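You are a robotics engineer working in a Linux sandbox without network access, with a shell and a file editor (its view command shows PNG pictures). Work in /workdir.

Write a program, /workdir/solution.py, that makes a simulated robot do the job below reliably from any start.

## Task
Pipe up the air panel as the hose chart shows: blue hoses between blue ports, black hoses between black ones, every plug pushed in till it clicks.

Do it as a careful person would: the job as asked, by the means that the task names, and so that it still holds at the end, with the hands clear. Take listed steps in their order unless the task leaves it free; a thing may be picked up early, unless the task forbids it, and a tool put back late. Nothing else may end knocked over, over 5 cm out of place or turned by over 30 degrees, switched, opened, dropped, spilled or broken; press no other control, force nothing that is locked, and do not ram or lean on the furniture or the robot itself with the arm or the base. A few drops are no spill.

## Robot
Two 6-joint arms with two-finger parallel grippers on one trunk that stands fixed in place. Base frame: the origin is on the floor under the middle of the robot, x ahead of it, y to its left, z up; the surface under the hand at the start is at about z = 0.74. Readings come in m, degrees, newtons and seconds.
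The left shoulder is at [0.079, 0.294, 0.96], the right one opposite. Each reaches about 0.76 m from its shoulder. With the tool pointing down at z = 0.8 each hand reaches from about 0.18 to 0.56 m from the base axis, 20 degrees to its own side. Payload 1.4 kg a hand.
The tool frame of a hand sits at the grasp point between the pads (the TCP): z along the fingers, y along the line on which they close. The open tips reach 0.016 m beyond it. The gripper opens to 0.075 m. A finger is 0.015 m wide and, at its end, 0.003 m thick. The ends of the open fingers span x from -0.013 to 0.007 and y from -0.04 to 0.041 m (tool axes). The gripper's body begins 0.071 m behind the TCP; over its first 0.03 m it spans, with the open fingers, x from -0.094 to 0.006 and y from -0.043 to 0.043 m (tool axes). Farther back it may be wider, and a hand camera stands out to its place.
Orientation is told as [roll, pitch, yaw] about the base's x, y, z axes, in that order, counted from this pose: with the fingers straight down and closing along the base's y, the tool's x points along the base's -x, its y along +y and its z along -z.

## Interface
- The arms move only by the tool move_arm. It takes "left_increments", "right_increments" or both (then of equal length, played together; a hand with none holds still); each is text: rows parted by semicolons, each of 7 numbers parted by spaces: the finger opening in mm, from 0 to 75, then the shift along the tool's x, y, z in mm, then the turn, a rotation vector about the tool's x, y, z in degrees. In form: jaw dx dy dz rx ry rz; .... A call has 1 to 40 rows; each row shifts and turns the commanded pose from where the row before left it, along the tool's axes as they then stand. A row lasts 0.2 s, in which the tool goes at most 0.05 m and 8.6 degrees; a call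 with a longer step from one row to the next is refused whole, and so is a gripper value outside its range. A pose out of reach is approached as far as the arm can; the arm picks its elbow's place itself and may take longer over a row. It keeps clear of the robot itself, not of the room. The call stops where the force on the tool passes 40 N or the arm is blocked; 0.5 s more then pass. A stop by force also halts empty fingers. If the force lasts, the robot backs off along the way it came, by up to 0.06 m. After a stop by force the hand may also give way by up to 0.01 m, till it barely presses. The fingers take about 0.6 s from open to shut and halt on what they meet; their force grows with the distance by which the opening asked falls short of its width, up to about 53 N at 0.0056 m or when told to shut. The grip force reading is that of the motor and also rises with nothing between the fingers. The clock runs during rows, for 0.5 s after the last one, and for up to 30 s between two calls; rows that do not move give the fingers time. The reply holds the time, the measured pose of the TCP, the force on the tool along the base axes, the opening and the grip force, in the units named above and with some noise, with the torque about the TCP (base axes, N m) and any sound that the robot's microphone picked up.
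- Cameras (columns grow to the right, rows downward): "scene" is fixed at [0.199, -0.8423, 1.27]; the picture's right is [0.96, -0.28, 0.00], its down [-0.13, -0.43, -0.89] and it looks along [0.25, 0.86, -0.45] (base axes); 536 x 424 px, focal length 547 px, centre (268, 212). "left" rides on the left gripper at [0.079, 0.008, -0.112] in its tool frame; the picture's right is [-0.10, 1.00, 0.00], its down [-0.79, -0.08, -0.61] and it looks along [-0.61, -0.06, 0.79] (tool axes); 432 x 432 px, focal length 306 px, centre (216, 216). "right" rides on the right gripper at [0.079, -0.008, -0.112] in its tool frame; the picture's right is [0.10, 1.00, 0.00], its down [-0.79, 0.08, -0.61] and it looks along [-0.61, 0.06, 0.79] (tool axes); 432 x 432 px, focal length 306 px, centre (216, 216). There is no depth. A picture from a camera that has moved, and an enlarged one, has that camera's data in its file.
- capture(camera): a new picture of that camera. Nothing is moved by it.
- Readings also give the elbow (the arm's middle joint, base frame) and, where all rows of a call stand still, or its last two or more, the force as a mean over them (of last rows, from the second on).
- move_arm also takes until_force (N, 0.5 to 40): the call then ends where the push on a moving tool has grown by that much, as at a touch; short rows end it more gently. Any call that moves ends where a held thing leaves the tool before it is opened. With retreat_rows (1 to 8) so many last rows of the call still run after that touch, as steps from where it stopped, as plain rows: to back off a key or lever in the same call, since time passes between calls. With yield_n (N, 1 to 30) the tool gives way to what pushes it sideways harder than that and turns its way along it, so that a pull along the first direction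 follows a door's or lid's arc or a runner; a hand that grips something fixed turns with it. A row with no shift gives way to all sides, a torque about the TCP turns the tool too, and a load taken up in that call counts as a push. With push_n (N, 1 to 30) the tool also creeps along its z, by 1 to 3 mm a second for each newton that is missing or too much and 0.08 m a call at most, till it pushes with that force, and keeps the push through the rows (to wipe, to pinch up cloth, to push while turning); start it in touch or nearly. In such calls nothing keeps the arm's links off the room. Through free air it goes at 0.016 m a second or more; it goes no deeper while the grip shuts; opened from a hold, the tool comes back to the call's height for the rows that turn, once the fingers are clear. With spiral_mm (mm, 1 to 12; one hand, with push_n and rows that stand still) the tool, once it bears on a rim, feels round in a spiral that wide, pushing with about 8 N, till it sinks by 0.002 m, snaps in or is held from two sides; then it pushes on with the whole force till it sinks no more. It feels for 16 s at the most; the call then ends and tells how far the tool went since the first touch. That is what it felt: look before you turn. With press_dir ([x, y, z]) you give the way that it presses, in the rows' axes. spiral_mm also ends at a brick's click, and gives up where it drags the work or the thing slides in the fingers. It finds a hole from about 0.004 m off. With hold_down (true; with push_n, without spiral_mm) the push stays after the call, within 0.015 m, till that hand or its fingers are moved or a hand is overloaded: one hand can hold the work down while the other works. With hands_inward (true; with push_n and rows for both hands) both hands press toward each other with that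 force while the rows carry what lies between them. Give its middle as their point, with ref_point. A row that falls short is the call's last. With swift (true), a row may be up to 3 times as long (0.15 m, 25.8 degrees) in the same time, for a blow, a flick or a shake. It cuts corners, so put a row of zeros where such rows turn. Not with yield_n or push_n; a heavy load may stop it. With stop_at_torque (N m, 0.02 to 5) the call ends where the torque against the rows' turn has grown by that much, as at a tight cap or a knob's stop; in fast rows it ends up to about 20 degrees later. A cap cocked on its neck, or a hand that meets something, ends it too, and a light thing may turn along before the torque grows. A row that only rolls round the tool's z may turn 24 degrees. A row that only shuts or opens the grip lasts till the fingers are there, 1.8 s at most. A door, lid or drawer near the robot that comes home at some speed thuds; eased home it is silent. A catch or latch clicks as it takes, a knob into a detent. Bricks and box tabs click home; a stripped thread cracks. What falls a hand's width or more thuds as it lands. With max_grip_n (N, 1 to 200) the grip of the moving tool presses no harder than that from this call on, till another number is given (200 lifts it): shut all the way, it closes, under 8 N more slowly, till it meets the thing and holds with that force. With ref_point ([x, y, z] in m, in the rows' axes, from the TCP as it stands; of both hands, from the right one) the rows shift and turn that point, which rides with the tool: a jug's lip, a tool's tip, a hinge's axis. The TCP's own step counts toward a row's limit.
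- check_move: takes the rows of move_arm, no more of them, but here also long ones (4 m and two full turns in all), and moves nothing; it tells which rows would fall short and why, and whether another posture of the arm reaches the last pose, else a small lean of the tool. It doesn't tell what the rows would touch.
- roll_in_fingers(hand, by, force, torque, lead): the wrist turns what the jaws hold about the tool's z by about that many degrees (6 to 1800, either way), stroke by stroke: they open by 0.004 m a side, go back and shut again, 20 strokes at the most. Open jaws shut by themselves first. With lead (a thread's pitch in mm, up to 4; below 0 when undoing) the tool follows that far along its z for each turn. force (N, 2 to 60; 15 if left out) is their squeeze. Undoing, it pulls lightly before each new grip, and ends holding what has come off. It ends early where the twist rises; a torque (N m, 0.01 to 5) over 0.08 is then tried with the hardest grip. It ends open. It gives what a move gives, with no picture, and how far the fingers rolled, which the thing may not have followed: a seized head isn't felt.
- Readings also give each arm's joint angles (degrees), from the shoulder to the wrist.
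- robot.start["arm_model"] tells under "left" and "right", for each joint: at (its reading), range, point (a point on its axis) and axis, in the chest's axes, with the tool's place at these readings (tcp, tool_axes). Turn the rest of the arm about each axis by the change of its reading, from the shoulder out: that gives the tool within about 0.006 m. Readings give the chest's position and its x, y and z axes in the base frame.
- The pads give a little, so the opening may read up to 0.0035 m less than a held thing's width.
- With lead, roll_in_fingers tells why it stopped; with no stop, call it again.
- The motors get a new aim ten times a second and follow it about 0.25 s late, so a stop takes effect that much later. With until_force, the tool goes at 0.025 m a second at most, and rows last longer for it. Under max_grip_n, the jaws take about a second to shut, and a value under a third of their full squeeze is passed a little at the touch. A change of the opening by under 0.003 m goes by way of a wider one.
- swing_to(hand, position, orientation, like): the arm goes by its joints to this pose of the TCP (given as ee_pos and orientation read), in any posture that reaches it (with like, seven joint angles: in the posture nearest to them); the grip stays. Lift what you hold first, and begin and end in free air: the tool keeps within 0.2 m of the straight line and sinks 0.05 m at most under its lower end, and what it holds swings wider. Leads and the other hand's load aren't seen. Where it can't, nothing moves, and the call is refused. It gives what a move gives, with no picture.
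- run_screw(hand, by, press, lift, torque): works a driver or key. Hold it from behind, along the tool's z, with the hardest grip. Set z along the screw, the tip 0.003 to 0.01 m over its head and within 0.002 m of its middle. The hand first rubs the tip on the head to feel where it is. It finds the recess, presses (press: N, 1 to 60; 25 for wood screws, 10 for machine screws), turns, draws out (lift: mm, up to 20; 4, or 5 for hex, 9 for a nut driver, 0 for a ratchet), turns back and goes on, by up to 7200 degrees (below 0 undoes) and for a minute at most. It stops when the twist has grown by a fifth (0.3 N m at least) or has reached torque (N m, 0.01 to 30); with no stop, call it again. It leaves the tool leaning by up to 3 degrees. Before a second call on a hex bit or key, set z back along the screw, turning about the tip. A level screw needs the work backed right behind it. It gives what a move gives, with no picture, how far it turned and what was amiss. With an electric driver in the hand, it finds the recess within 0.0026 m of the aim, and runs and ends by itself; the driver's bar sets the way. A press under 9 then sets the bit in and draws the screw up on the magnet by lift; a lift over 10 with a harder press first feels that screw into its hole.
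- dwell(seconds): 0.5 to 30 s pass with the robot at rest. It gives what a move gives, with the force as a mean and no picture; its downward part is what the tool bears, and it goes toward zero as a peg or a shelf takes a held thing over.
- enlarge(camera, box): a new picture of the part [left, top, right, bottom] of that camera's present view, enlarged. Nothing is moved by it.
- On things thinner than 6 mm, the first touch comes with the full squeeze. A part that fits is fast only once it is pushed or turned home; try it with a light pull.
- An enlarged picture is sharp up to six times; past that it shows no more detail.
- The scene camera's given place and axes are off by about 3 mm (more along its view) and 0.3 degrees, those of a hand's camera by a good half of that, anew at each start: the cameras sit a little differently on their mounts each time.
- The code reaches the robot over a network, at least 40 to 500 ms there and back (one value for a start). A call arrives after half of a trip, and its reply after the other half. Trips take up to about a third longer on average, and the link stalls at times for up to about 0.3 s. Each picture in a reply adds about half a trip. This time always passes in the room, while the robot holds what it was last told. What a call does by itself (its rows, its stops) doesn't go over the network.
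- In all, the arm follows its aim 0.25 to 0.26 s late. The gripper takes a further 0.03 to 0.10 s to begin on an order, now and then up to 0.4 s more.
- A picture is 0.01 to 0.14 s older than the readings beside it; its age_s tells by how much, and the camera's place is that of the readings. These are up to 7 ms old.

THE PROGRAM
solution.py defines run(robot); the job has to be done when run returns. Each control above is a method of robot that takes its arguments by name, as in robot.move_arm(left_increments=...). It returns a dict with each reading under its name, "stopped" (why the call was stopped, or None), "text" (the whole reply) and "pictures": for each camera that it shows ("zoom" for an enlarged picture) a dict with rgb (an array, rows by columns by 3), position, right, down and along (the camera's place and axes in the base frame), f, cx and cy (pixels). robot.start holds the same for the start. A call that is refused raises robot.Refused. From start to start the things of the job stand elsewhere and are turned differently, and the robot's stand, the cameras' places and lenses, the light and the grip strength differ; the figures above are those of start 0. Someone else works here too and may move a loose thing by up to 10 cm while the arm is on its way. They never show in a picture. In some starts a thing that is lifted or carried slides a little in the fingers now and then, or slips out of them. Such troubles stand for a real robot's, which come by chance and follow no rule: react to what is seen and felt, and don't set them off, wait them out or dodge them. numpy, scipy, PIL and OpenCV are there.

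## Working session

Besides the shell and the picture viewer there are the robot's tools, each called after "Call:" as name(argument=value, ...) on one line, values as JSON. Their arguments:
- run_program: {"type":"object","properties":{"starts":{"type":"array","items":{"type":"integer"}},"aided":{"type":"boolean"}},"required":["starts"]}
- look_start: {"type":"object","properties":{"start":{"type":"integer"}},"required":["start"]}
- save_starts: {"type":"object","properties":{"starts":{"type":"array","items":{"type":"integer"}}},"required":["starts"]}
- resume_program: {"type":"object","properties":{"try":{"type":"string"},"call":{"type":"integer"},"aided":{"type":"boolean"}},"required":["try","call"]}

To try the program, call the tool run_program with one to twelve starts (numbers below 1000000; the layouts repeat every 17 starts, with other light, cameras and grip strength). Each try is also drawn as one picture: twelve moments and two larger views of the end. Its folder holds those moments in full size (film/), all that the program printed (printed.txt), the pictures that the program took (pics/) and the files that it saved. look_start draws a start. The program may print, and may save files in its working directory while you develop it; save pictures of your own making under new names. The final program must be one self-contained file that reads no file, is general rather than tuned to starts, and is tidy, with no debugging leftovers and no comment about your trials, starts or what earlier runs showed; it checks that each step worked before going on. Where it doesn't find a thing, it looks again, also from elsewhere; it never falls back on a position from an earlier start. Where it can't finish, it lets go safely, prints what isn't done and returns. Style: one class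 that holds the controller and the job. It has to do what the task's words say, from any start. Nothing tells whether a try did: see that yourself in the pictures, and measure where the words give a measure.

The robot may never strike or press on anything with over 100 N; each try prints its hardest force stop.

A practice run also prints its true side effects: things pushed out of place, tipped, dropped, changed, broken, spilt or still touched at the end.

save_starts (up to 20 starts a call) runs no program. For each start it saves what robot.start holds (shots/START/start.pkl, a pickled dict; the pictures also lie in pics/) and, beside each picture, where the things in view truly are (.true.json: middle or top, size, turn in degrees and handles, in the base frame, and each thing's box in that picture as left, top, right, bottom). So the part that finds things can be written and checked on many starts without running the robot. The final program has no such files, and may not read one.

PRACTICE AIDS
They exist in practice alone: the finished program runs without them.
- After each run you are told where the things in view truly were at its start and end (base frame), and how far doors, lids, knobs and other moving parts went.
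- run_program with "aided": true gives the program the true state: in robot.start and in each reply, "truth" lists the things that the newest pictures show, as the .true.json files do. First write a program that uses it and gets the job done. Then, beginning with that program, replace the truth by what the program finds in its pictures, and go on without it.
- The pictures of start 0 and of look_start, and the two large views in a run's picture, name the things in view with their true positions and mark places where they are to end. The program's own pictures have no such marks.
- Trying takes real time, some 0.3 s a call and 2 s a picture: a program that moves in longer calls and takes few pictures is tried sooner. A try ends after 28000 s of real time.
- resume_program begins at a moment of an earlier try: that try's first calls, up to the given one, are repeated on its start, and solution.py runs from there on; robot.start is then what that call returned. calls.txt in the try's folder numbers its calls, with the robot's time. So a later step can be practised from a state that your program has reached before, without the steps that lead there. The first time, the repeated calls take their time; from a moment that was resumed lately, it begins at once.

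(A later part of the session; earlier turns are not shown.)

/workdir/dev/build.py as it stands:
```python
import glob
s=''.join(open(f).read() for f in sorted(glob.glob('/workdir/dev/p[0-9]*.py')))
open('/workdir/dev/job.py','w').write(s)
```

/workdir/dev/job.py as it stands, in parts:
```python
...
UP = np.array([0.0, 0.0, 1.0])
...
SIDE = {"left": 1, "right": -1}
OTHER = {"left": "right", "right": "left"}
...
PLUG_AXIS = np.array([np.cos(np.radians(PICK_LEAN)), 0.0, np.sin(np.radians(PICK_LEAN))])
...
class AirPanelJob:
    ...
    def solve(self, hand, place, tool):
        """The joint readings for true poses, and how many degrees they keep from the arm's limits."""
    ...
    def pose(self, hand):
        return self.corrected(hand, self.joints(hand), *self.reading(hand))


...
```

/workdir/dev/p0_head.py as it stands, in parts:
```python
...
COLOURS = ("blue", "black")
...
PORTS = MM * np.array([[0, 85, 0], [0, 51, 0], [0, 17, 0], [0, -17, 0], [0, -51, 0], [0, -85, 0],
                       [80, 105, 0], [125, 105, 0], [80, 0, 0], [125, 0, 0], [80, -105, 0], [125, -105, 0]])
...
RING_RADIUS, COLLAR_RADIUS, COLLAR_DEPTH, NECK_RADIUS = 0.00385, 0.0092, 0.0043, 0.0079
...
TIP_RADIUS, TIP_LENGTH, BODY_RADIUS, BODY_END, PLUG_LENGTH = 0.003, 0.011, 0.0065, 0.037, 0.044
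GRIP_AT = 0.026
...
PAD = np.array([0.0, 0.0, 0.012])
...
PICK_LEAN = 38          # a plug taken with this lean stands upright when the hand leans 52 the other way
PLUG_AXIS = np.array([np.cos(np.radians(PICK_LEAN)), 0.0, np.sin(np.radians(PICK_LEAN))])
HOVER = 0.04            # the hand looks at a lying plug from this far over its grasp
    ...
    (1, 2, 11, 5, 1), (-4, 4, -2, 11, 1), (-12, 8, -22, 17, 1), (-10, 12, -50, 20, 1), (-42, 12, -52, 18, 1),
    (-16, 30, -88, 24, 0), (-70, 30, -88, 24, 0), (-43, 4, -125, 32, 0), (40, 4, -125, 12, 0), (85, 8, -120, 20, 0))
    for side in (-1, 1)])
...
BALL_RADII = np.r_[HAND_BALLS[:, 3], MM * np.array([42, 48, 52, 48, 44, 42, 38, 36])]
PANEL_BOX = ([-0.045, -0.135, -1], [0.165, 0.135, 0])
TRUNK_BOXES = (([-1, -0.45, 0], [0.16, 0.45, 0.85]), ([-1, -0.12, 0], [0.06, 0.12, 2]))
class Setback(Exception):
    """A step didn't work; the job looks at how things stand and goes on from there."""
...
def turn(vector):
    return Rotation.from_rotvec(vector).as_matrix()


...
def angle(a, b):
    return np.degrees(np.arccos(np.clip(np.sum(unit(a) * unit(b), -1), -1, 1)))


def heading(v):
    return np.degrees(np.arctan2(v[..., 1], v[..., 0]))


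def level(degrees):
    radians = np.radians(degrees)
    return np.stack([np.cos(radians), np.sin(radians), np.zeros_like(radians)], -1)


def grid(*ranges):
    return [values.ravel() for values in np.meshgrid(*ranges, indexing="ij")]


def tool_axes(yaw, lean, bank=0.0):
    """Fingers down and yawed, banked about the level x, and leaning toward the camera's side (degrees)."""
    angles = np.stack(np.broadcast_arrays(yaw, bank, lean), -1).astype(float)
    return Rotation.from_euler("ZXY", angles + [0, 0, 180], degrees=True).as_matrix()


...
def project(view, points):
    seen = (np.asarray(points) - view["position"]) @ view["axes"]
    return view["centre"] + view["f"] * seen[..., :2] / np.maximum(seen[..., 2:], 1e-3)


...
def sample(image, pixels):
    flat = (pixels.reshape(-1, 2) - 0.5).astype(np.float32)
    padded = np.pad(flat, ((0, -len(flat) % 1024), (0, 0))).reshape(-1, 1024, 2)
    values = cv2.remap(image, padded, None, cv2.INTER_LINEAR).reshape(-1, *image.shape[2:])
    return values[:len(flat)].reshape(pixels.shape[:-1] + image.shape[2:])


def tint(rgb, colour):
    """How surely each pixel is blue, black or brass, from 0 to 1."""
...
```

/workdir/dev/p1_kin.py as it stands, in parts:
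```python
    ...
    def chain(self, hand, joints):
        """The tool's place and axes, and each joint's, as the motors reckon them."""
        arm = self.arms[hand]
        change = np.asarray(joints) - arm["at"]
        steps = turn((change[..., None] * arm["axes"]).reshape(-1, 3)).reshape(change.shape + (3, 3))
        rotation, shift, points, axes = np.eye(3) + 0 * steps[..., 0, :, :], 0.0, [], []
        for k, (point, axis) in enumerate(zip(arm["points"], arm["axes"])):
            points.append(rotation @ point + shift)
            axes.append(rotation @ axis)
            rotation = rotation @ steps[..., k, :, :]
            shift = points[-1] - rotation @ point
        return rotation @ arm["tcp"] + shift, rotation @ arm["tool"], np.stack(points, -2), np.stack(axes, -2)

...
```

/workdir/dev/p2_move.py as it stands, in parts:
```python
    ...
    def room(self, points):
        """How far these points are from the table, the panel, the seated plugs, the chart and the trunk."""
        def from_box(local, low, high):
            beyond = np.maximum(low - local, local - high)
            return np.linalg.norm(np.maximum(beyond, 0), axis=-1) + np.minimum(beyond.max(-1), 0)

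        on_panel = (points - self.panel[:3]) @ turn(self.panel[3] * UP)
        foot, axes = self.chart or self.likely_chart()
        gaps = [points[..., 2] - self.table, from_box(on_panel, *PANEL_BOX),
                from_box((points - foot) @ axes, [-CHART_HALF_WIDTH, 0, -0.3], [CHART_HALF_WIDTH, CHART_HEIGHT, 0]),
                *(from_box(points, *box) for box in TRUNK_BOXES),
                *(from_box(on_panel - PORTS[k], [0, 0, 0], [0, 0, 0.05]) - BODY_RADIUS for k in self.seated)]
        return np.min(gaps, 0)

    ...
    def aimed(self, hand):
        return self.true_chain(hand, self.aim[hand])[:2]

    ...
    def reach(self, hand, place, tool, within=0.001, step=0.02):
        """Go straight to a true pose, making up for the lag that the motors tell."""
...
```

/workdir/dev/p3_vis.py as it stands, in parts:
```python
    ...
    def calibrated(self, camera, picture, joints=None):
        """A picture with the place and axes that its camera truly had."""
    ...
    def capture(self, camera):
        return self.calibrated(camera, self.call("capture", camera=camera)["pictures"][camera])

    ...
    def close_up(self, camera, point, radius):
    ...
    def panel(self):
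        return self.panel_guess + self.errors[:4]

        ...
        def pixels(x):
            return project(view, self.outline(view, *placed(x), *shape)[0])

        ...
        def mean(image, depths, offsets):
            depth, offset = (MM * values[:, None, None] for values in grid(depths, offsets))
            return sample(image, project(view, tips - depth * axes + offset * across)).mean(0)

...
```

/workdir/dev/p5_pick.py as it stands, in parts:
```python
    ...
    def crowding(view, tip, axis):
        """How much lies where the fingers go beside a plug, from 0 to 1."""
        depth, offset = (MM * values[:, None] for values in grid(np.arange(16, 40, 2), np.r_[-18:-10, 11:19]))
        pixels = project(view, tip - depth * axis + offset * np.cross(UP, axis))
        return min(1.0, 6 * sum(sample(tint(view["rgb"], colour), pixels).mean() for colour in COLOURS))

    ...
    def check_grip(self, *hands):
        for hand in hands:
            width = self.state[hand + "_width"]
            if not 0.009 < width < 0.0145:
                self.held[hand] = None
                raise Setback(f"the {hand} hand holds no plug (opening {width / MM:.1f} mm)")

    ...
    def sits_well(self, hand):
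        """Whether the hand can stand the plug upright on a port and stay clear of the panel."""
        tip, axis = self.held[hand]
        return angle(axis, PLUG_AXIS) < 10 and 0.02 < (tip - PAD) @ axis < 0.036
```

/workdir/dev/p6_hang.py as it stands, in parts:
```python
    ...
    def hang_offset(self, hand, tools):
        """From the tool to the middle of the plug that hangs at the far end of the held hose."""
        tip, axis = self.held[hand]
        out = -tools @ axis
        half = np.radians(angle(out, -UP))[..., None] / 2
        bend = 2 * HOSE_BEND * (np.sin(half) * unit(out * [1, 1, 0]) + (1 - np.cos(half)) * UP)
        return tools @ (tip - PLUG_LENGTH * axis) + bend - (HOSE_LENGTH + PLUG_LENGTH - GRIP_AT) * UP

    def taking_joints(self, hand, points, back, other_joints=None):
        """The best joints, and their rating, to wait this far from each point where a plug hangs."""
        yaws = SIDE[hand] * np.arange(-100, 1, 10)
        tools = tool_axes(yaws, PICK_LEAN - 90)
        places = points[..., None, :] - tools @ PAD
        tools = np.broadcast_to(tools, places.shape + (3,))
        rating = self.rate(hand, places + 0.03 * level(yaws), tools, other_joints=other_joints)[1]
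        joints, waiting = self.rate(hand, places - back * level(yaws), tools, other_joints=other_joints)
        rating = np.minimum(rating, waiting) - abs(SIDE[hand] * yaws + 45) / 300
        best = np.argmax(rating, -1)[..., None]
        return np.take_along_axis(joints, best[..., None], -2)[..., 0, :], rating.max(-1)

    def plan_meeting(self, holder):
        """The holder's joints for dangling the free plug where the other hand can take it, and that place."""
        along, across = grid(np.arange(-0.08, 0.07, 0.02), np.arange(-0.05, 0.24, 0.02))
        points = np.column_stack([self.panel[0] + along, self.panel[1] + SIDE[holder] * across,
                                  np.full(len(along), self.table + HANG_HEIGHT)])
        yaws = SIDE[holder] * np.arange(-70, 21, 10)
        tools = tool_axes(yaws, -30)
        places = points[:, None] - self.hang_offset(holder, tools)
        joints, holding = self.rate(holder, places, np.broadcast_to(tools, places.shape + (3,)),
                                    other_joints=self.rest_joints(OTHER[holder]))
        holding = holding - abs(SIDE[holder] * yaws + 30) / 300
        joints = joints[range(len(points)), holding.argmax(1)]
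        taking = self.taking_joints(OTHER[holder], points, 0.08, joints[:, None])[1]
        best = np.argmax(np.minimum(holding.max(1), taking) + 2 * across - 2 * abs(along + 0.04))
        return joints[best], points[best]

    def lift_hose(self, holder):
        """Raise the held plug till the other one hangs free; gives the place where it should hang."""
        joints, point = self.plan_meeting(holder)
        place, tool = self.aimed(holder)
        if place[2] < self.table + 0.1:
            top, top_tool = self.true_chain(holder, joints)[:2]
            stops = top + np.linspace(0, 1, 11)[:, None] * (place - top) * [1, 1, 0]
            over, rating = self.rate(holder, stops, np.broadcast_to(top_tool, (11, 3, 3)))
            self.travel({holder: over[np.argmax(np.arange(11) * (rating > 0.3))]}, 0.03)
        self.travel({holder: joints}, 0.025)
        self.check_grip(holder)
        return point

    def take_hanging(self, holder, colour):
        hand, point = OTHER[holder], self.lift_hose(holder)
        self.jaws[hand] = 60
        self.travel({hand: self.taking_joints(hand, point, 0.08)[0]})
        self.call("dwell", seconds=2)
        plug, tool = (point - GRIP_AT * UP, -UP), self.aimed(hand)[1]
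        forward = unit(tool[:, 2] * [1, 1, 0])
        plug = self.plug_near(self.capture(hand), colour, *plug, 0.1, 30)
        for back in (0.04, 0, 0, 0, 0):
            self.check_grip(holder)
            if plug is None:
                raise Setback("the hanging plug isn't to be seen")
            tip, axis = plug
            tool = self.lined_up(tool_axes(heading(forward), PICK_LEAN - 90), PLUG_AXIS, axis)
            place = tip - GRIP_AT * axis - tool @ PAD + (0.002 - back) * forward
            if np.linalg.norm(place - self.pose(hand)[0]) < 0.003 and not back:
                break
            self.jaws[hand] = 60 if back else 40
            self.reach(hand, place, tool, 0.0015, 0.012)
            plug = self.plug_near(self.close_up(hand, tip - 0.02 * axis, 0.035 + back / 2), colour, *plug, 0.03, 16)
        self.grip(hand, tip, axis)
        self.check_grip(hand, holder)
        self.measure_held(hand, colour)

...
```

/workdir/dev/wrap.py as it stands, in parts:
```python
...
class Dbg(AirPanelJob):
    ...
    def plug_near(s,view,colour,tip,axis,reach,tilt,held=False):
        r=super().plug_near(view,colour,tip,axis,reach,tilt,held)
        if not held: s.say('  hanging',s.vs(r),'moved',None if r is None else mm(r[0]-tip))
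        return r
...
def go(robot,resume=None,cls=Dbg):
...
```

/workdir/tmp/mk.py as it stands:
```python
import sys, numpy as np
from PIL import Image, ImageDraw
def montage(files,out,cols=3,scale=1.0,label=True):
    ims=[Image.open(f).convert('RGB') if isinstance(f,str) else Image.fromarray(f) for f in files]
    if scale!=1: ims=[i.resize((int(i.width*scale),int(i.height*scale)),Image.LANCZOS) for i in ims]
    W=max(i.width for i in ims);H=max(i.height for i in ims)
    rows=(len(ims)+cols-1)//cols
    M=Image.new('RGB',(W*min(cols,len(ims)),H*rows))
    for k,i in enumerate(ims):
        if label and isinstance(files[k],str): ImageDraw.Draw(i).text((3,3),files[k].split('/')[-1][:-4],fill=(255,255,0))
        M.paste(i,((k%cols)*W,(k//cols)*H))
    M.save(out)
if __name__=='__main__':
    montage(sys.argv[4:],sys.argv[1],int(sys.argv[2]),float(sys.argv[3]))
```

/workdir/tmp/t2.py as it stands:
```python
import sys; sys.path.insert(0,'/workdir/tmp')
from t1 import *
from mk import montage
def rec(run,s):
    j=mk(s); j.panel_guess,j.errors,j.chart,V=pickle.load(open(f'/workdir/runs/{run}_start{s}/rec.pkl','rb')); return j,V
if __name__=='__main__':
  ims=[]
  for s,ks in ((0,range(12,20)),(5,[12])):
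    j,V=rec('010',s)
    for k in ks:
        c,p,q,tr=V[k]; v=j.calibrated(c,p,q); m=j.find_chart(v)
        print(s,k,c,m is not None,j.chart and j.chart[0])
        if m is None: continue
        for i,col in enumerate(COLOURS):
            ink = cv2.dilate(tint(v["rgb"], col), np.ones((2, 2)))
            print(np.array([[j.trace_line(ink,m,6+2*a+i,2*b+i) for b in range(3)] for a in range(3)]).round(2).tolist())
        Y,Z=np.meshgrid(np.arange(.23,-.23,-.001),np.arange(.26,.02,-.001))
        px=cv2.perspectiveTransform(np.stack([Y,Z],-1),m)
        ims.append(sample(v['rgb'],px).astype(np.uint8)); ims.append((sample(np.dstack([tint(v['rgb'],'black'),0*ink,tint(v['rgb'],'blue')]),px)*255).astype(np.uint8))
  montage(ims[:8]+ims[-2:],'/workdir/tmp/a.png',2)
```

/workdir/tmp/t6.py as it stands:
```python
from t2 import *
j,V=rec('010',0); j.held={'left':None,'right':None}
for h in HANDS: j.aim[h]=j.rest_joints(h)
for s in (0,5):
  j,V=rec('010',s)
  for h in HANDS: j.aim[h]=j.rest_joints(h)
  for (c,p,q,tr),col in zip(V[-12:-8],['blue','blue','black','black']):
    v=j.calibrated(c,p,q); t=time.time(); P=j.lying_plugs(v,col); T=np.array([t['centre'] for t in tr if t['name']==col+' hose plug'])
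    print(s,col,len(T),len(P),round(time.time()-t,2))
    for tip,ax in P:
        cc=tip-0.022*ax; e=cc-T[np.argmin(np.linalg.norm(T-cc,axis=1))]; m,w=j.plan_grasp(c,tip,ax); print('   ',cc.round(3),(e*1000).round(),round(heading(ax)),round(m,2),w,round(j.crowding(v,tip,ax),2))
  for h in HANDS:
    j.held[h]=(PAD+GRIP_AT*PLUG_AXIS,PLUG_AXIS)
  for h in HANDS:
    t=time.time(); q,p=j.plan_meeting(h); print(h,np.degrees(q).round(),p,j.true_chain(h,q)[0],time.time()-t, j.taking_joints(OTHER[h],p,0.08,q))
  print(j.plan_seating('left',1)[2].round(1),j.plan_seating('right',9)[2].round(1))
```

```bash
cd /workdir && python3 - <<'E'
p='/workdir/dev/p0_head.py'; s=open(p).read()
s=s.replace("return Rotation.from_rotvec(vector).as_matrix()","return Rotation.from_rotvec(np.reshape(vector, (-1, 3))).as_matrix().reshape(np.shape(vector) + (3,))")
open(p,'w').write(s)
p='/workdir/dev/p1_kin.py'; s=open(p).read()
s=s.replace('''turn((change[..., None] * arm["axes"]).reshape(-1, 3)).reshape(change.shape + (3, 3))''','''turn(change[..., None] * arm["axes"])''')
open(p,'w').write(s)
p='/workdir/dev/p5_pick.py'; s=open(p).read()
s=s.replace('''        return min(1.0, 6 * sum(sample(tint(view["rgb"], colour), pixels).mean() for colour in COLOURS))''','''        past_fingers = pixels[:, 1] < view["centre"][1] - 0.17 * view["f"]
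        return min(1.0, 6 * np.mean(past_fingers * sum(sample(tint(view["rgb"], c), pixels) for c in COLOURS)))''')
open(p,'w').write(s)
E
python3 dev/build.py; cd tmp; python3 t6.py | tail -n +21
```

```text
left [ -3.  22.  13. 117.  72. -31.] [0.4051 0.264  0.9005] [0.3435 0.2893 1.2064] 0.17308306694030762 (array([1.0563, 0.6301, 1.5057, 0.1084, 1.6941, 0.1081]), np.float64(-7.766666666666667))
right [ 10.  23.  13. 116.  78. -17.] [ 0.4051 -0.196   0.9005] [ 0.3433 -0.2255  1.2058] 0.1439037322998047 (array([ 1.0107,  0.4161,  1.8336, -0.0493,  1.6474,  0.0563]), np.float64(0.9833333333333333))
[0.7 0.7 0.8 0.8 0.8 0.9 0.9 0.9 1.  1.  1.  0.9 0.9 0.8 0.8 0.8 0.7 0.7 0.7 0.6 0.6] [-8.  -8.  -8.  -0.5  0.6  0.5  0.4  0.4  0.4  0.4  0.4  0.4  0.3  0.3  0.3  0.2  0.2  0.2  0.1 -8.1 -8.2]
5 blue 6 4 0.01
    [0.356 0.168 0.747] [-3. -4.  1.] -76 2.61 [180  38   0] 0.0
    [0.317 0.16  0.747] [-3. -2.  1.] -76 2.51 [180  38   6] 0.0
    [0.469 0.206 0.747] [-3. -5.  1.] -72 2.67 [180  38   0] 0.0
    [0.431 0.194 0.747] [-3. -4.  1.] -72 2.58 [180  38   0] 0.0
5 blue 6 2 0.01
    [0.472 0.207 0.747] [-0. -4.  1.] -72 2.68 [180  38   0] 0.0
    [0.434 0.195 0.747] [-0. -3.  1.] -72 2.59 [180  38   0] 0.12
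5 black 4 3 0.02
    [ 0.596 -0.244  0.747] [82. -1.  1.] 96 1.73 [180  30  12] 0.0
    [ 0.556 -0.248  0.747] [42. -5.  1.] 96 2.65 [180  38   6] 0.0
    [ 0.463 -0.241  0.747] [-12.  -8.   1.] 76 2.89 [180  38   0] 0.0
5 black 4 1 0.02
    [ 0.468 -0.246  0.747] [ -7. -13.   1.] 80 2.89 [180  38   0] 0.0
left [  9.  22.  13. 117.  81. -14.] [0.4046 0.2048 0.9008] [0.343  0.2339 1.2064] 0.170745849609375 (array([ 1.0497,  0.4399,  1.7972, -0.0576,  1.6969,  0.0295]), np.float64(0.9833333333333333))
right [  1.  22.  13. 116.  76. -31.] [ 0.4046 -0.2552  0.9008] [ 0.3431 -0.281   1.2069] 0.13855719566345215 (array([0.9936, 0.5854, 1.5685, 0.0813, 1.553 , 0.0426]), np.float64(0.5366644043718171))
[0.7 0.7 0.8 0.8 0.8 0.9 0.9 0.9 1.  1.  1.  0.9 0.9 0.8 0.8 0.8 0.7 0.7 0.7 0.6 0.6] [-8.  -8.  -8.   0.6  0.6  0.5  0.4  0.4  0.4  0.4  0.4  0.4  0.3  0.3  0.3  0.2  0.2  0.2  0.1  0.1  0.1]
```

```bash
cd /workdir && python3 - <<'E'
p='/workdir/dev/p6_hang.py'; s=open(p).read()
i=s.index('        yaws = SIDE[holder] * np.arange(-70, 21, 10)'); j=s.index('    def lift_hose')
s=s[:i]+'''        yaw, lean, roll = grid(np.arange(-60, 31, 15), np.arange(-85, -44, 10), np.arange(-120, 121, 20))
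        tools = tool_axes(SIDE[holder] * yaw, lean) @ turn(np.outer(np.radians(roll), UP))
        places = points[:, None] - self.hang_offset(holder, tools)
        joints, margin = self.solve(holder, places, np.broadcast_to(tools, places.shape + (3,)))
        falls_clear = np.minimum(tools[:, 2] @ np.cross(PLUG_AXIS, [0, -1, 0]), 0.3)
        holding = np.minimum((margin - 3) / 12, 1) + falls_clear - abs(yaw + 20) / 300
        holding -= 0.1 * abs(joints[..., 5] - self.aim[holder][5])
        joints = joints[range(len(points)), holding.argmax(1)]
        taking = self.taking_joints(OTHER[holder], points, 0.08, joints[:, None])[1]
        best = np.argmax(np.minimum(holding.max(1), taking) + 2 * across - 2 * abs(along + 0.04))
        return joints[best], points[best]

'''+s[j:]
open(p,'w').write(s)
E
python3 -c "
import numpy as np
print(np.cross([.79,0,.616],[0,-1,0]))"
python3 dev/build.py; cd tmp; python3 t6.py | grep '^left\|^right'
```

```text
[ 0.616  0.    -0.79 ]
left [  6.  -4.  59.  68.  81. -87.] [0.4051 0.244  0.9005] [0.4304 0.2828 1.2657] 0.20737409591674805 (array([1.0355, 0.5656, 1.6109, 0.0656, 1.6778, 0.095 ]), np.float64(0.9833333333333333))
right [ 16.  -1.  57.  69.  89. -80.] [ 0.4051 -0.196   0.9005] [ 0.4303 -0.2348  1.2657] 0.14653635025024414 (array([ 1.0107,  0.4161,  1.8336, -0.0493,  1.6474,  0.0563]), np.float64(0.9833333333333333))
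left [ 15.  -2.  57.  70.  91. -76.] [0.4046 0.2048 0.9008] [0.4298 0.2436 1.266 ] 0.15025615692138672 (array([ 1.0497,  0.4399,  1.7972, -0.0576,  1.6969,  0.0295]), np.float64(0.9833333333333333))
right [  5.  -7.  62.  68.  81. -90.] [ 0.3846 -0.2552  0.9008] [ 0.4098 -0.294   1.266 ] 0.14686107635498047 (array([1.1052, 0.5622, 1.6013, 0.0855, 1.7779, 0.2202]), np.float64(0.9833333333333333))
```

Call:
run_program(starts=[0], aided=true)

```text
start 0: the program ran to its end; ended at 0 s after 1 calls; force stops 0; side effects: none; picture: runs/011_start0/film.png
truly, at the start (base frame, m): blue air hose middle [0.416, 0.358, 0.744]; blue hose plug middle [0.385, 0.253, 0.746], turned -6.0 degrees; blue hose plug middle [0.423, 0.247, 0.746], turned -3.0 degrees; black air hose middle [0.295, -0.293, 0.742]; black hose plug middle [0.316, -0.184, 0.746], turned -22.0 degrees; black hose plug middle [0.353, -0.199, 0.746], turned -22.0 degrees; blue air hose middle [0.448, 0.381, 0.744]; blue hose plug middle [0.467, 0.271, 0.747], turned 9.0 degrees; blue hose plug middle [0.505, 0.285, 0.746], turned 22.0 degrees; black air hose middle [0.466, -0.337, 0.743]; black hose plug middle [0.46, -0.226, 0.746], turned -6.0 degrees; black hose plug middle [0.5, -0.231, 0.746], turned -4.0 degrees; blue air hose middle [0.669, 0.364, 0.743]; blue hose plug middle [0.592, 0.285, 0.746], turned 142.0 degrees; blue hose plug middle [0.625, 0.263, 0.746], turned 144.0 degrees; black air hose middle [0.634, -0.32, 0.743]
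truly, at the end (base frame, m): blue air hose middle [0.416, 0.358, 0.744]; blue hose plug middle [0.385, 0.253, 0.746], turned -6.0 degrees; blue hose plug middle [0.423, 0.247, 0.746], turned -3.0 degrees; black air hose middle [0.295, -0.293, 0.742]; black hose plug middle [0.316, -0.184, 0.746], turned -22.0 degrees; black hose plug middle [0.353, -0.199, 0.746], turned -22.0 degrees; blue air hose middle [0.448, 0.381, 0.744]; blue hose plug middle [0.467, 0.271, 0.747], turned 9.0 degrees; blue hose plug middle [0.505, 0.285, 0.746], turned 22.0 degrees; black air hose middle [0.466, -0.337, 0.743]; black hose plug middle [0.46, -0.226, 0.746], turned -6.0 degrees; black hose plug middle [0.5, -0.231, 0.746], turned -4.0 degrees; blue air hose middle [0.669, 0.364, 0.743]; blue hose plug middle [0.592, 0.285, 0.746], turned 142.0 degrees; blue hose plug middle [0.625, 0.263, 0.746], turned 144.0 degrees; black air hose middle [0.634, -0.32, 0.743]
```

```bash
cd /workdir; cat $(ls -d runs/* | tail -1)/log.txt
```

```text
Traceback (most recent call last):
  File "/workdir/dev/wrap.py", line 60, in go
    try: j.run()
         ~~~~~^^
  File "/workdir/dev/job.py", line 1121, in run
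    self.find_panel()
    ~~~~~~~~~~~~~~~^^
  File "/workdir/dev/job.py", line 728, in find_panel
    view = self.capture(camera) if camera == "scene" else self.look_at(camera, self.panel[:3], 0.4, 0, 0)
           ~~~~~~~~~~~~^^^^^^^^
  File "/workdir/dev/job.py", line 438, in capture
    return self.calibrated(camera, self.call("capture", camera=camera)["pictures"][camera])
                                   ~~~~~~~~~^^^^^^^^^^^^^^^^^^^^^^^^^^
  File "/workdir/dev/wrap.py", line 18, in call
    print(s.n,'%.1f'%r['t'],name,*['| %s %s lag %s F %s w %.1f'%(h[0],s.pose(h)[0].round(3),mm(s.reading(h)[0]-s.command[h][0]),s.state[h+'_ft_force'],s.state[h+'_width']*1000) for h in HANDS if h+'_increments' in k],r.get('heard') or '',file=f)
                     ~^^^^^
KeyError: 't'
#1 t0 END seated []
```

```bash
cd /workdir && sed -i "s/'%.1f'%r\['t'\]/'%.1f'%s.state['t']/" dev/wrap.py && wc dev/p[0-9]*.py | tail -12; cat > tmp/last.sh <<'E'
#!/bin/bash
ls -d /workdir/runs/* | tail -${1:-1}
E
chmod +x tmp/last.sh
```

```text
  163   977  6844 dev/p0_head.py
   20   149  1156 dev/p0_init.py
   78   547  4561 dev/p1_kin.py
  160  1070  9353 dev/p2_move.py
  301  2141 17773 dev/p3_vis.py
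   99   697  5864 dev/p4_chart.py
   99   679  5322 dev/p5_pick.py
   94   635  5451 dev/p6_hang.py
   73   442  3946 dev/p7_seat.py
   42   130  1495 dev/p8_main.py
 1129  7467 61765 total
```

Call:
run_program(starts=[0], aided=true)

```text
start 0: the program ran to its end; ended at 108 s after 64 calls; force stops 0; side effects: black hose a is still touched; black hose b is still touched; black hose is still touched; picture: runs/012_start0/film.png
truly, at the start (base frame, m): blue air hose middle [0.416, 0.358, 0.744]; blue hose plug middle [0.385, 0.253, 0.746], turned -6.0 degrees; blue hose plug middle [0.423, 0.247, 0.746], turned -3.0 degrees; black air hose middle [0.295, -0.293, 0.742]; black hose plug middle [0.316, -0.184, 0.746], turned -22.0 degrees; black hose plug middle [0.353, -0.199, 0.746], turned -22.0 degrees; blue air hose middle [0.448, 0.381, 0.744]; blue hose plug middle [0.467, 0.271, 0.747], turned 9.0 degrees; blue hose plug middle [0.505, 0.285, 0.746], turned 22.0 degrees; black air hose middle [0.466, -0.337, 0.743]; black hose plug middle [0.46, -0.226, 0.746], turned -6.0 degrees; black hose plug middle [0.5, -0.231, 0.746], turned -4.0 degrees; blue air hose middle [0.669, 0.364, 0.743]; blue hose plug middle [0.592, 0.285, 0.746], turned 142.0 degrees; blue hose plug middle [0.625, 0.263, 0.746], turned 144.0 degrees; black air hose middle [0.634, -0.32, 0.743]
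truly, at the end (base frame, m): blue air hose middle [0.416, 0.358, 0.744]; blue hose plug middle [0.385, 0.253, 0.746], turned -6.0 degrees; blue hose plug middle [0.423, 0.247, 0.746], turned -3.0 degrees; black air hose middle [0.295, -0.293, 0.742]; black hose plug middle [0.316, -0.184, 0.746], turned -22.0 degrees; black hose plug middle [0.353, -0.199, 0.746], turned -22.0 degrees; blue air hose middle [0.448, 0.381, 0.744]; blue hose plug middle [0.505, 0.285, 0.746], turned 22.0 degrees; black air hose middle [0.442, -0.231, 1.125]; black hose plug middle [0.417, -0.148, 1.256], turned -24.0 degrees; black hose plug middle [0.471, -0.267, 0.931], turned 31.0 degrees; black air hose middle [0.634, -0.32, 0.743]; black hose plug middle [0.572, -0.228, 0.746], turned 25.0 degrees; black hose plug middle [0.609, -0.212, 0.746], turned 27.0 degrees; hose chart middle [0.756, -0.011, 0.873], turned -90.0 degrees
```

```bash
cd /workdir; cat $(tmp/last.sh)/log.txt
```

```text
#28 t56 chart [(4, 6), (0, 8), (2, 10), (5, 7), (1, 9), (3, 11)] panel [0.4452 0.0292 0.7968 0.0019] [12, 8, 6, 11, 11, 12, 6, 11, 9, 11, 11]
#28 t56 STEP (1, 9) held [] seated []
#30 t60  survey right [180  38   0] c [ 0.457 -0.227  0.748] err [-3.  -0.7  1.8] tilt 90/90 head 84
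#37 t69  grip right c [ 0.457 -0.228  0.746] err [-6.  -2.4 -2. ] tilt 90/91 w 0.0117
#39 t71   held right True tip [17.1  1.  30.2] ang 37.8 side 0.9 out 24.7 off 3.9 c [ 0.459 -0.228  0.78 ] err [-3.8 -1.8  0.7] tilt 92/91
#39 t71 STEP (1, 9) held ['right'] seated []
#39 t71  meeting [ 0.405 -0.201  0.901] holder [ 0.404 -0.152  1.267] yaw 15
#44 t87   hanging c [ 0.421 -0.228  0.92 ] err [ 4.3 -8.9  2.3] tilt 2/3 moved [ 16.7 -26.7  23. ]
#47 t91   hanging c [ 0.421 -0.232  0.918] err [  5.2 -13.6   0.1] tilt 4/3 moved [-2.4 -3.9 -2.1]
#50 t94   hanging c [ 0.438 -0.241  0.921] err [-1.5 -0.8  3. ] tilt 2/2 moved [18.4 -8.7  2.8]
#55 t98   hanging c [ 0.44  -0.246  0.924] err [-7.6  5.3  3.5] tilt 7/3 moved [-0.1 -6.4  3.7]
#58 t101   hanging c [ 0.461 -0.253  0.926] err [-0.2 -1.7  2.7] tilt 2/3 moved [23.6 -6.2  1. ]
#63 t106   hanging c [ 0.466 -0.267  0.926] err [-1.9 -3.9 -3. ] tilt 2/3 moved [  5.3 -14.5   0.3]
#64 t108  grip left c [ 0.461 -0.253  0.926] err [-10.2  14.3  -5.3] tilt 2/5 w 0.0
FEED black: the left hand holds no plug (opening 0.0 mm)
Traceback (most recent call last):
  File "/workdir/dev/wrap.py", line 60, in go
    try: j.run()
         ~~~~~^^
  File "/workdir/dev/job.py", line 1125, in run
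    self.fit_hose(pair)
    ~~~~~~~~~~~~~^^^^^^
  File "/workdir/dev/job.py", line 1113, in fit_hose
    self.step(pair)
    ~~~~~~~~~^^^^^^
  File "/workdir/dev/wrap.py", line 47, in step
    s.snaps[s.n]=s.snapshot(); s.say('STEP',pair,'held',[h for h in HANDS if s.held[h]],'seated',sorted(s.seated)); return super().step(pair)
                                                                                                                           ~~~~~~~~~~~~^^^^^^
  File "/workdir/dev/job.py", line 1101, in step
    self.take_hanging(holders[0], colour)
    ~~~~~~~~~~~~~~~~~^^^^^^^^^^^^^^^^^^^^
  File "/workdir/dev/job.py", line 995, in take_hanging
    self.check_grip(hand, holder)
    ~~~~~~~~~~~~~~~^^^^^^^^^^^^^^
  File "/workdir/dev/job.py", line 901, in check_grip
    raise Setback(f"the {hand} hand holds no plug (opening {width / MM:.1f} mm)")
job.Setback: the left hand holds no plug (opening 0.0 mm)
#64 t108 END seated []
```

```bash
cd /workdir && R=$(tmp/last.sh); tail -n +31 $R/calls.log | grep move_arm | cut -c1-130; python3 tmp/mk.py tmp/a.png 4 0.8 $(ls $R/pics/*.png | tail -n 10) $R/film/10*.png $R/film/11*.png
```

```text
31 63.3 move_arm | r [ 0.455 -0.239  0.798] lag [-0.9 -0.9  0.4] F [-1.7, 0.3, 2.5] w 27.7 
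33 64.8 move_arm | r [ 0.456 -0.239  0.773] lag [-0.4 -0.8  1.1] F [0.5, 0.6, 1.5] w 27.7 
35 66.1 move_arm | r [ 0.455 -0.239  0.759] lag [-0.5 -0.2  0.9] F [-5.1, 2.4, 2.6] w 27.7 
36 67.3 move_arm | r [ 0.456 -0.238  0.759] lag [0.2 0.8 6.4] F [-1.5, -1.0, 11.0] w 27.4 
37 69.2 move_arm | r [ 0.457 -0.238  0.759] lag [1.6 0.8 6.7] F [-5.1, 1.7, 11.2] w 11.7 
38 71.2 move_arm | r [ 0.457 -0.238  0.793] lag [1.2 0.7 0.4] F [5.2, -1.2, -3.1] w 11.7 
40 77.1 move_arm | r [ 0.458 -0.238  1.267] lag [ 2.3  0.7 -0.3] F [-0.4, -0.8, -3.2] w 11.7 
41 79.1 move_arm | r [ 0.402 -0.151  1.264] lag [-2.6  1.3 -3.6] F [3.7, 0.0, 6.2] w 11.7 
42 84.0 move_arm | l [ 0.345 -0.132  0.91 ] lag [-2.6 -0.   1.6] F [0.0, 0.6, 2.8] w 60.1 
45 89.5 move_arm | l [ 0.394 -0.195  0.934] lag [ 0.6 -3.1  3.7] F [-5.5, 8.7, -0.9] w 60.1 
46 90.6 move_arm | l [ 0.391 -0.193  0.931] lag [ 0.3 -3.2  2.7] F [-3.1, 4.1, -1.3] w 60.1 
48 92.7 move_arm | l [ 0.419 -0.225  0.931] lag [ 1.9 -2.1  3.8] F [-7.2, 10.8, -2.7] w 40.3 
49 93.7 move_arm | l [ 0.417 -0.226  0.931] lag [ 1.6 -2.7  4.4] F [-3.8, 5.0, 0.3] w 40.3 
51 95.2 move_arm | l [ 0.431 -0.235  0.932] lag [ 0.  -2.4  3.6] F [-7.3, 12.6, -1.6] w 40.3 
52 96.3 move_arm | l [ 0.43  -0.234  0.929] lag [-1.9 -1.   0.3] F [-3.9, 6.9, -2.6] w 40.3 
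53 97.3 move_arm | l [ 0.432 -0.233  0.929] lag [-1.6  0.5 -2.2] F [0.7, -1.6, 0.7] w 40.3 
54 98.4 move_arm | l [ 0.434 -0.234  0.931] lag [-0.3  1.  -2.3] F [4.0, -7.2, 1.8] w 40.3 
56 99.9 move_arm | l [ 0.44  -0.242  0.943] lag [ 2.4 -1.7  5. ] F [-4.0, 6.4, -0.6] w 40.3 
57 100.9 move_arm | l [ 0.437 -0.24   0.938] lag [ 2.  -1.6  4.9] F [-9.4, 11.2, -3.0] w 40.3 
59 102.6 move_arm | l [ 0.454 -0.249  0.937] lag [ 0.1 -3.2  5.3] F [-7.1, 9.9, -1.9] w 40.3 
60 103.8 move_arm | l [ 0.454 -0.244  0.929] lag [-1.6 -0.3 -3. ] F [-3.1, 3.9, -1.3] w 40.3 
61 104.8 move_arm | l [ 0.455 -0.245  0.931] lag [-1.8  0.9 -6.8] F [8.3, -11.7, -0.3] w 40.3 
62 105.9 move_arm | l [ 0.458 -0.25   0.946] lag [ 0.6 -2.5  5.3] F [-6.7, 8.7, -2.4] w 40.3 
64 108.4 move_arm | l [ 0.457 -0.248  0.945] lag [-0.  -1.1  4.2] F [-5.9, 9.2, -1.2] w 0.0 
```

View /workdir/tmp/a.png

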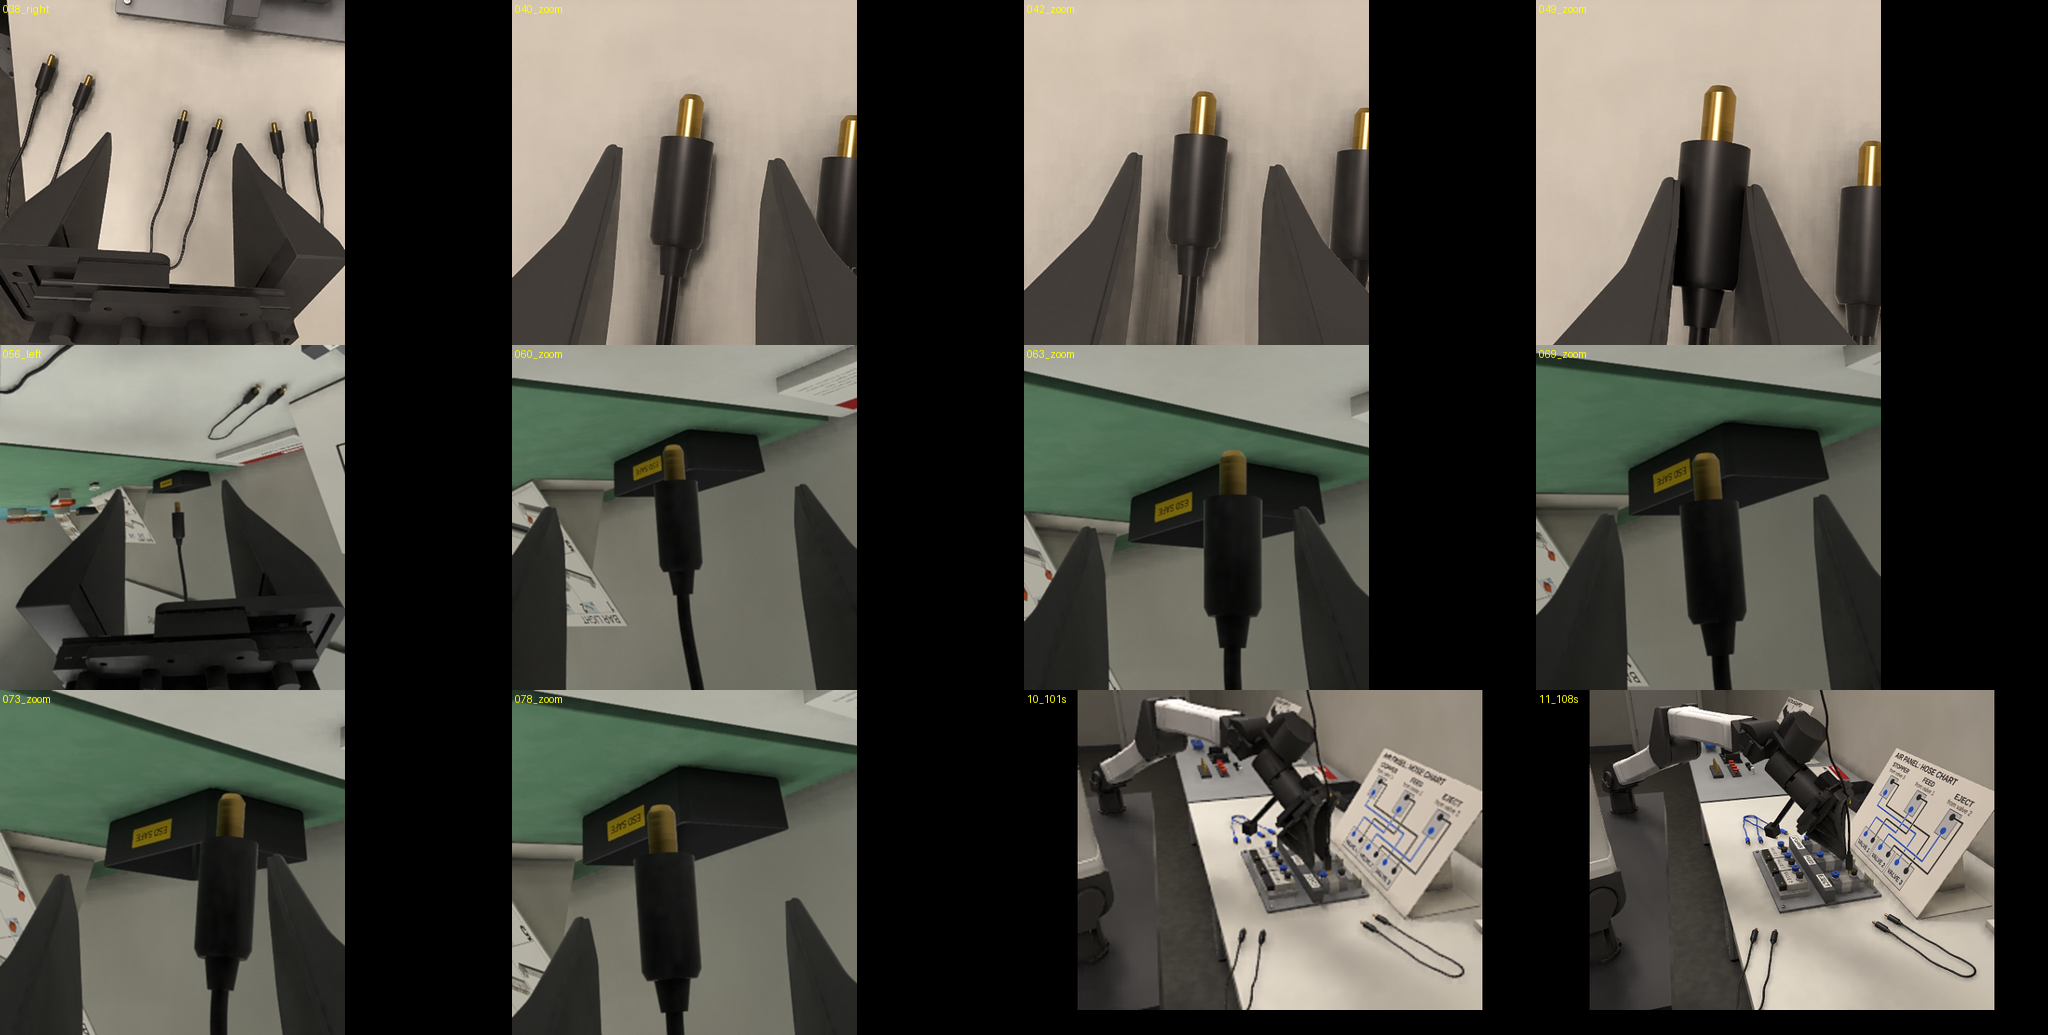

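```bash
cd /workdir/tmp && cat > t7.py <<'E'
from t2 import *
j,V=rec('010',0)
vs=[j.calibrated(c,p,q) for c,p,q,tr in V[2:12]]
X,Y=np.meshgrid(np.arange(.2,-.08,-.0005),np.arange(.16,-.16,-.0005),indexing='ij')
Rz=turn(j.panel[3]*UP)
def top(v,z): return sample(v['rgb'],project(v,np.stack([X,Y,0*X+z],-1)@Rz.T+j.panel[:3]))
for name,(x0,x1,y0,y1) in dict(bar=(.028,.052,-.025,.025),valve=(-.035,-.012,-.03,.03)).items():
    m=(X>x0)&(X<x1)&(Y>y0)&(Y<y1); out=[]
    for z in np.arange(0,-.03,-.002):
        a=[top(vs[k],z).mean(2)[m] for k in (0,2,5,6,7)]; out.append(np.corrcoef(a).mean().round(2))
    print(name,np.array(out))
Image.fromarray(np.hstack([top(vs[7],-.012),top(vs[5],-.012)]).astype(np.uint8)).save('a.png')
im=Image.open('/workdir/runs/012_start0/film/11_108s.png'); print(im.size)
A=Image.open('a.png'); B=im.crop((150,30,330,230)).resize((504,560),Image.LANCZOS); C=Image.new('RGB',(A.width+504,560)); C.paste(A,(0,0)); C.paste(B,(A.width,0)); C.save('a.png')
E
python3 t7.py
```

```text
bar [0.36 0.4  0.44 0.47 0.52 0.59 0.64 0.8  0.93 0.75 0.67 0.61 0.57 0.54 0.5 ]
valve [0.57 0.61 0.64 0.64 0.62 0.59 0.58 0.61 0.67 0.53 0.41 0.26 0.25 0.25 0.23]
(640, 400)
```

View /workdir/tmp/a.png

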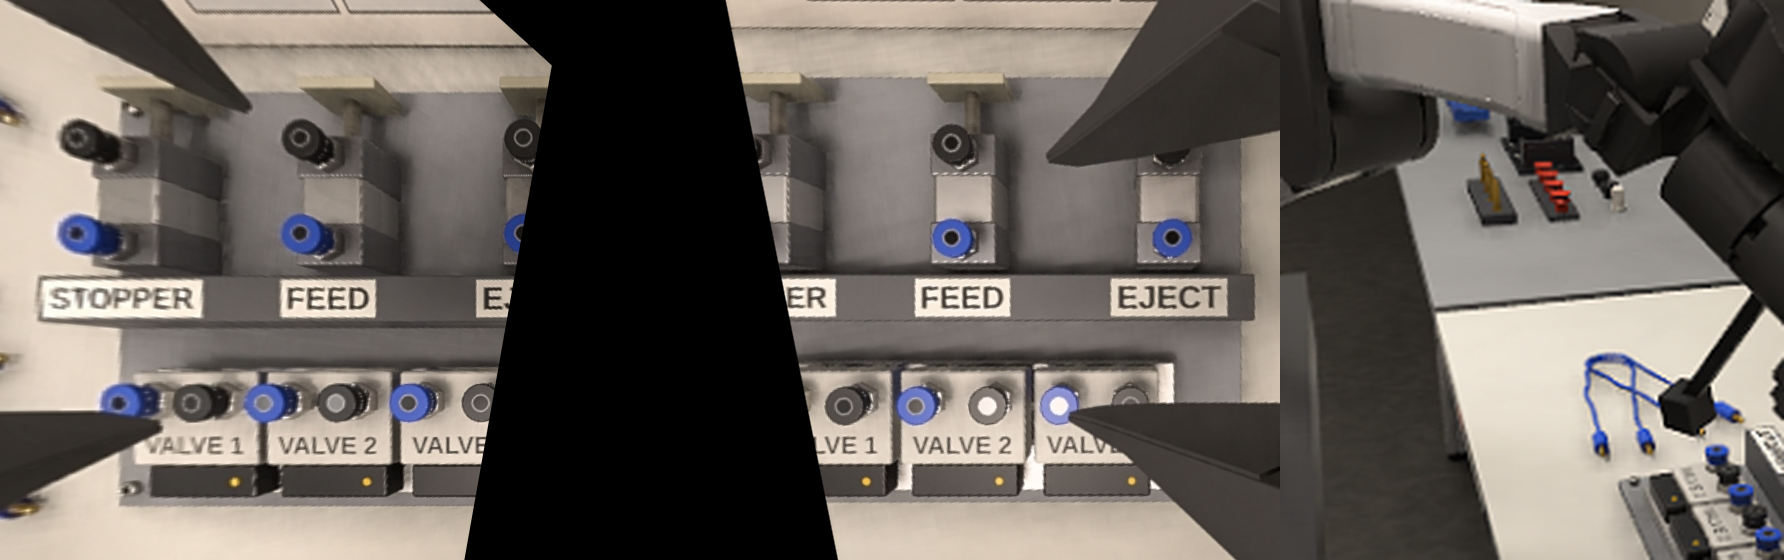

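```bash
cd /workdir && python3 - <<'E'
def sub(f,*pairs):
    p='/workdir/dev/'+f; s=open(p).read()
    for a,b in zip(pairs[::2],pairs[1::2]):
        assert a in s,a
        s=s.replace(a,b)
    open(p,'w').write(s)
open('/workdir/tmp/ed.py','w').write('''def sub(f,*pairs):
    p='/workdir/dev/'+f; s=open(p).read()
    for a,b in zip(pairs[::2],pairs[1::2]):
        assert a in s,a
        s=s.replace(a,b)
    open(p,'w').write(s)
def between(f,a,b,new):
    p='/workdir/dev/'+f; s=open(p).read(); i=s.index(a); j=s.index(b,i) if b else len(s)
    open(p,'w').write(s[:i]+new+s[j:])
''')
import sys; sys.path.insert(0,'/workdir/tmp')
from ed import *
sub('p0_head.py','([-0.045, -0.135, -1], [0.165, 0.135, 0])','([-0.048, -0.146, -1], [0.162, 0.146, -0.016])','(85, 8, -120, 20, 0)','(85, 8, -120, 15, 0)',
'PLUG_AXIS =','TAKE_LEAN = -60         # flat enough for a hanging hose to pass the gripper\'s body\nPLUG_AXIS =')
sub('p2_move.py','''                *(from_box(points, *box) for box in TRUNK_BOXES),
                *(from_box(on_panel - PORTS[k], [0, 0, 0], [0, 0, 0.05]) - BODY_RADIUS for k in self.seated)]
''','''                *(from_box(points, *box) for box in TRUNK_BOXES)]
        beside = np.linalg.norm(on_panel[..., None, :2] - PORTS[:, :2], axis=-1) - COLLAR_RADIUS
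        above = on_panel[..., 2:] - [0.05 * (port in self.seated) for port in range(len(PORTS))]
        gaps.append(np.hypot(np.maximum(beside, 0), np.maximum(above, 0)).min(-1))
''')
sub('p6_hang.py','tools = tool_axes(yaws, PICK_LEAN - 90)','tools = tool_axes(yaws, TAKE_LEAN)')
between('p6_hang.py','        plug, tool = (point','        self.check_grip(hand, holder)','''        yaw, lean = heading(self.aimed(hand)[1][:, 2]), TAKE_LEAN
        plug = self.plug_near(self.capture(hand), colour, point - GRIP_AT * UP, -UP, 0.1, 30)
        for k, back in enumerate((0.04, 0, 0, 0, 0, 0)):
            self.check_grip(holder)
            if plug is None:
                raise Setback("the hanging plug isn't to be seen")
            tip, axis = plug
            grip = tip - (GRIP_AT + 0.001) * axis + (0.001 - back) * level(yaw)
            place, tool = self.pose(hand)
            miss = grip - place - tool @ PAD
            if k > 1 and np.all(abs(miss @ turn(np.radians(yaw) * UP)) < [0.003, 0.008, 0.002]):
                break
            if k == 5:
                raise Setback("the hanging plug keeps dodging the fingers")
            if k > 1 and miss @ level(yaw) > 0.005:
                lean -= 3
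                grip -= 0.005 * level(yaw)
            self.jaws[hand], tool = 60 if back else 40, tool_axes(yaw, lean)
            self.reach(hand, grip - tool @ PAD, tool, 0.002, 0.012)
            plug = self.plug_near(self.close_up(hand, tip - 0.02 * axis, 0.035 + back / 2), colour, *plug, 0.03, 16)
        self.grip(hand, tip, axis)
''')
sub('p5_pick.py','return angle(axis, PLUG_AXIS) < 10 and','return 46 < angle(axis, UP) < 70 and axis[0] > 0 and')
E
python3 dev/build.py; cat > solution.py <<'E'
import sys; sys.path.insert(0,'/workdir/dev')
import wrap
def run(robot): wrap.go(robot,('012_start0',39))
E
sed -n 36,42p runs/012_start0/calls.txt | cut -c1-100
```

```text
36 67.3 s move_arm
37 69.2 s move_arm
38 71.2 s move_arm
39 71.4 s enlarge
40 77.1 s move_arm
41 79.1 s move_arm
42 84.0 s move_arm
```

Call:
resume_program(try="012_start0", call=39, aided=true)

```text
start 0: the program ran to its end; ended at 298 s after 167 calls; force stops 0; side effects: blue hose a is still touched; blue hose b is still touched; picture: runs/013_start0/film.png
truly, at the start (base frame, m): blue air hose middle [0.416, 0.358, 0.744]; blue hose plug middle [0.385, 0.253, 0.746], turned -6.0 degrees; blue hose plug middle [0.423, 0.247, 0.746], turned -3.0 degrees; black air hose middle [0.295, -0.293, 0.742]; black hose plug middle [0.316, -0.184, 0.746], turned -22.0 degrees; black hose plug middle [0.353, -0.199, 0.746], turned -22.0 degrees; blue air hose middle [0.448, 0.381, 0.744]; blue hose plug middle [0.467, 0.271, 0.747], turned 9.0 degrees; blue hose plug middle [0.505, 0.285, 0.746], turned 22.0 degrees; black air hose middle [0.466, -0.337, 0.743]; black hose plug middle [0.46, -0.226, 0.746], turned -6.0 degrees; black hose plug middle [0.5, -0.231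, 0.746], turned -4.0 degrees; blue air hose middle [0.669, 0.364, 0.743]; blue hose plug middle [0.592, 0.285, 0.746], turned 142.0 degrees; blue hose plug middle [0.625, 0.263, 0.746], turned 144.0 degrees; black air hose middle [0.634, -0.32, 0.743]
truly, at the end (base frame, m): blue air hose middle [0.515, 0.096, 0.935]; blue hose plug middle [0.526, 0.032, 0.868], turned 134.0 degrees; blue hose plug middle [0.455, 0.11, 0.827], turned 149.0 degrees; black air hose middle [0.295, -0.293, 0.742]; black hose plug middle [0.316, -0.184, 0.746], turned -22.0 degrees; black hose plug middle [0.353, -0.199, 0.746], turned -22.0 degrees; blue air hose middle [0.486, 0.373, 0.745]; blue hose plug middle [0.591, 0.325, 0.747], turned 55.0 degrees; blue hose plug middle [0.537, 0.27, 0.747], turned 38.0 degrees; black air hose middle [0.532, 0.02, 0.827]; black hose plug middle [0.576, 0.031, 0.808], turned 60.0 degrees; black hose plug middle [0.45, 0.081, 0.807], turned 48.0 degrees; blue air hose middle [0.669, 0.364, 0.743]; blue hose plug middle [0.594, 0.284, 0.747], turned -31.0 degrees; blue hose plug middle [0.625, 0.263, 0.746], turned 144.0 degrees; black air hose middle [0.634, -0.32, 0.743]
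```

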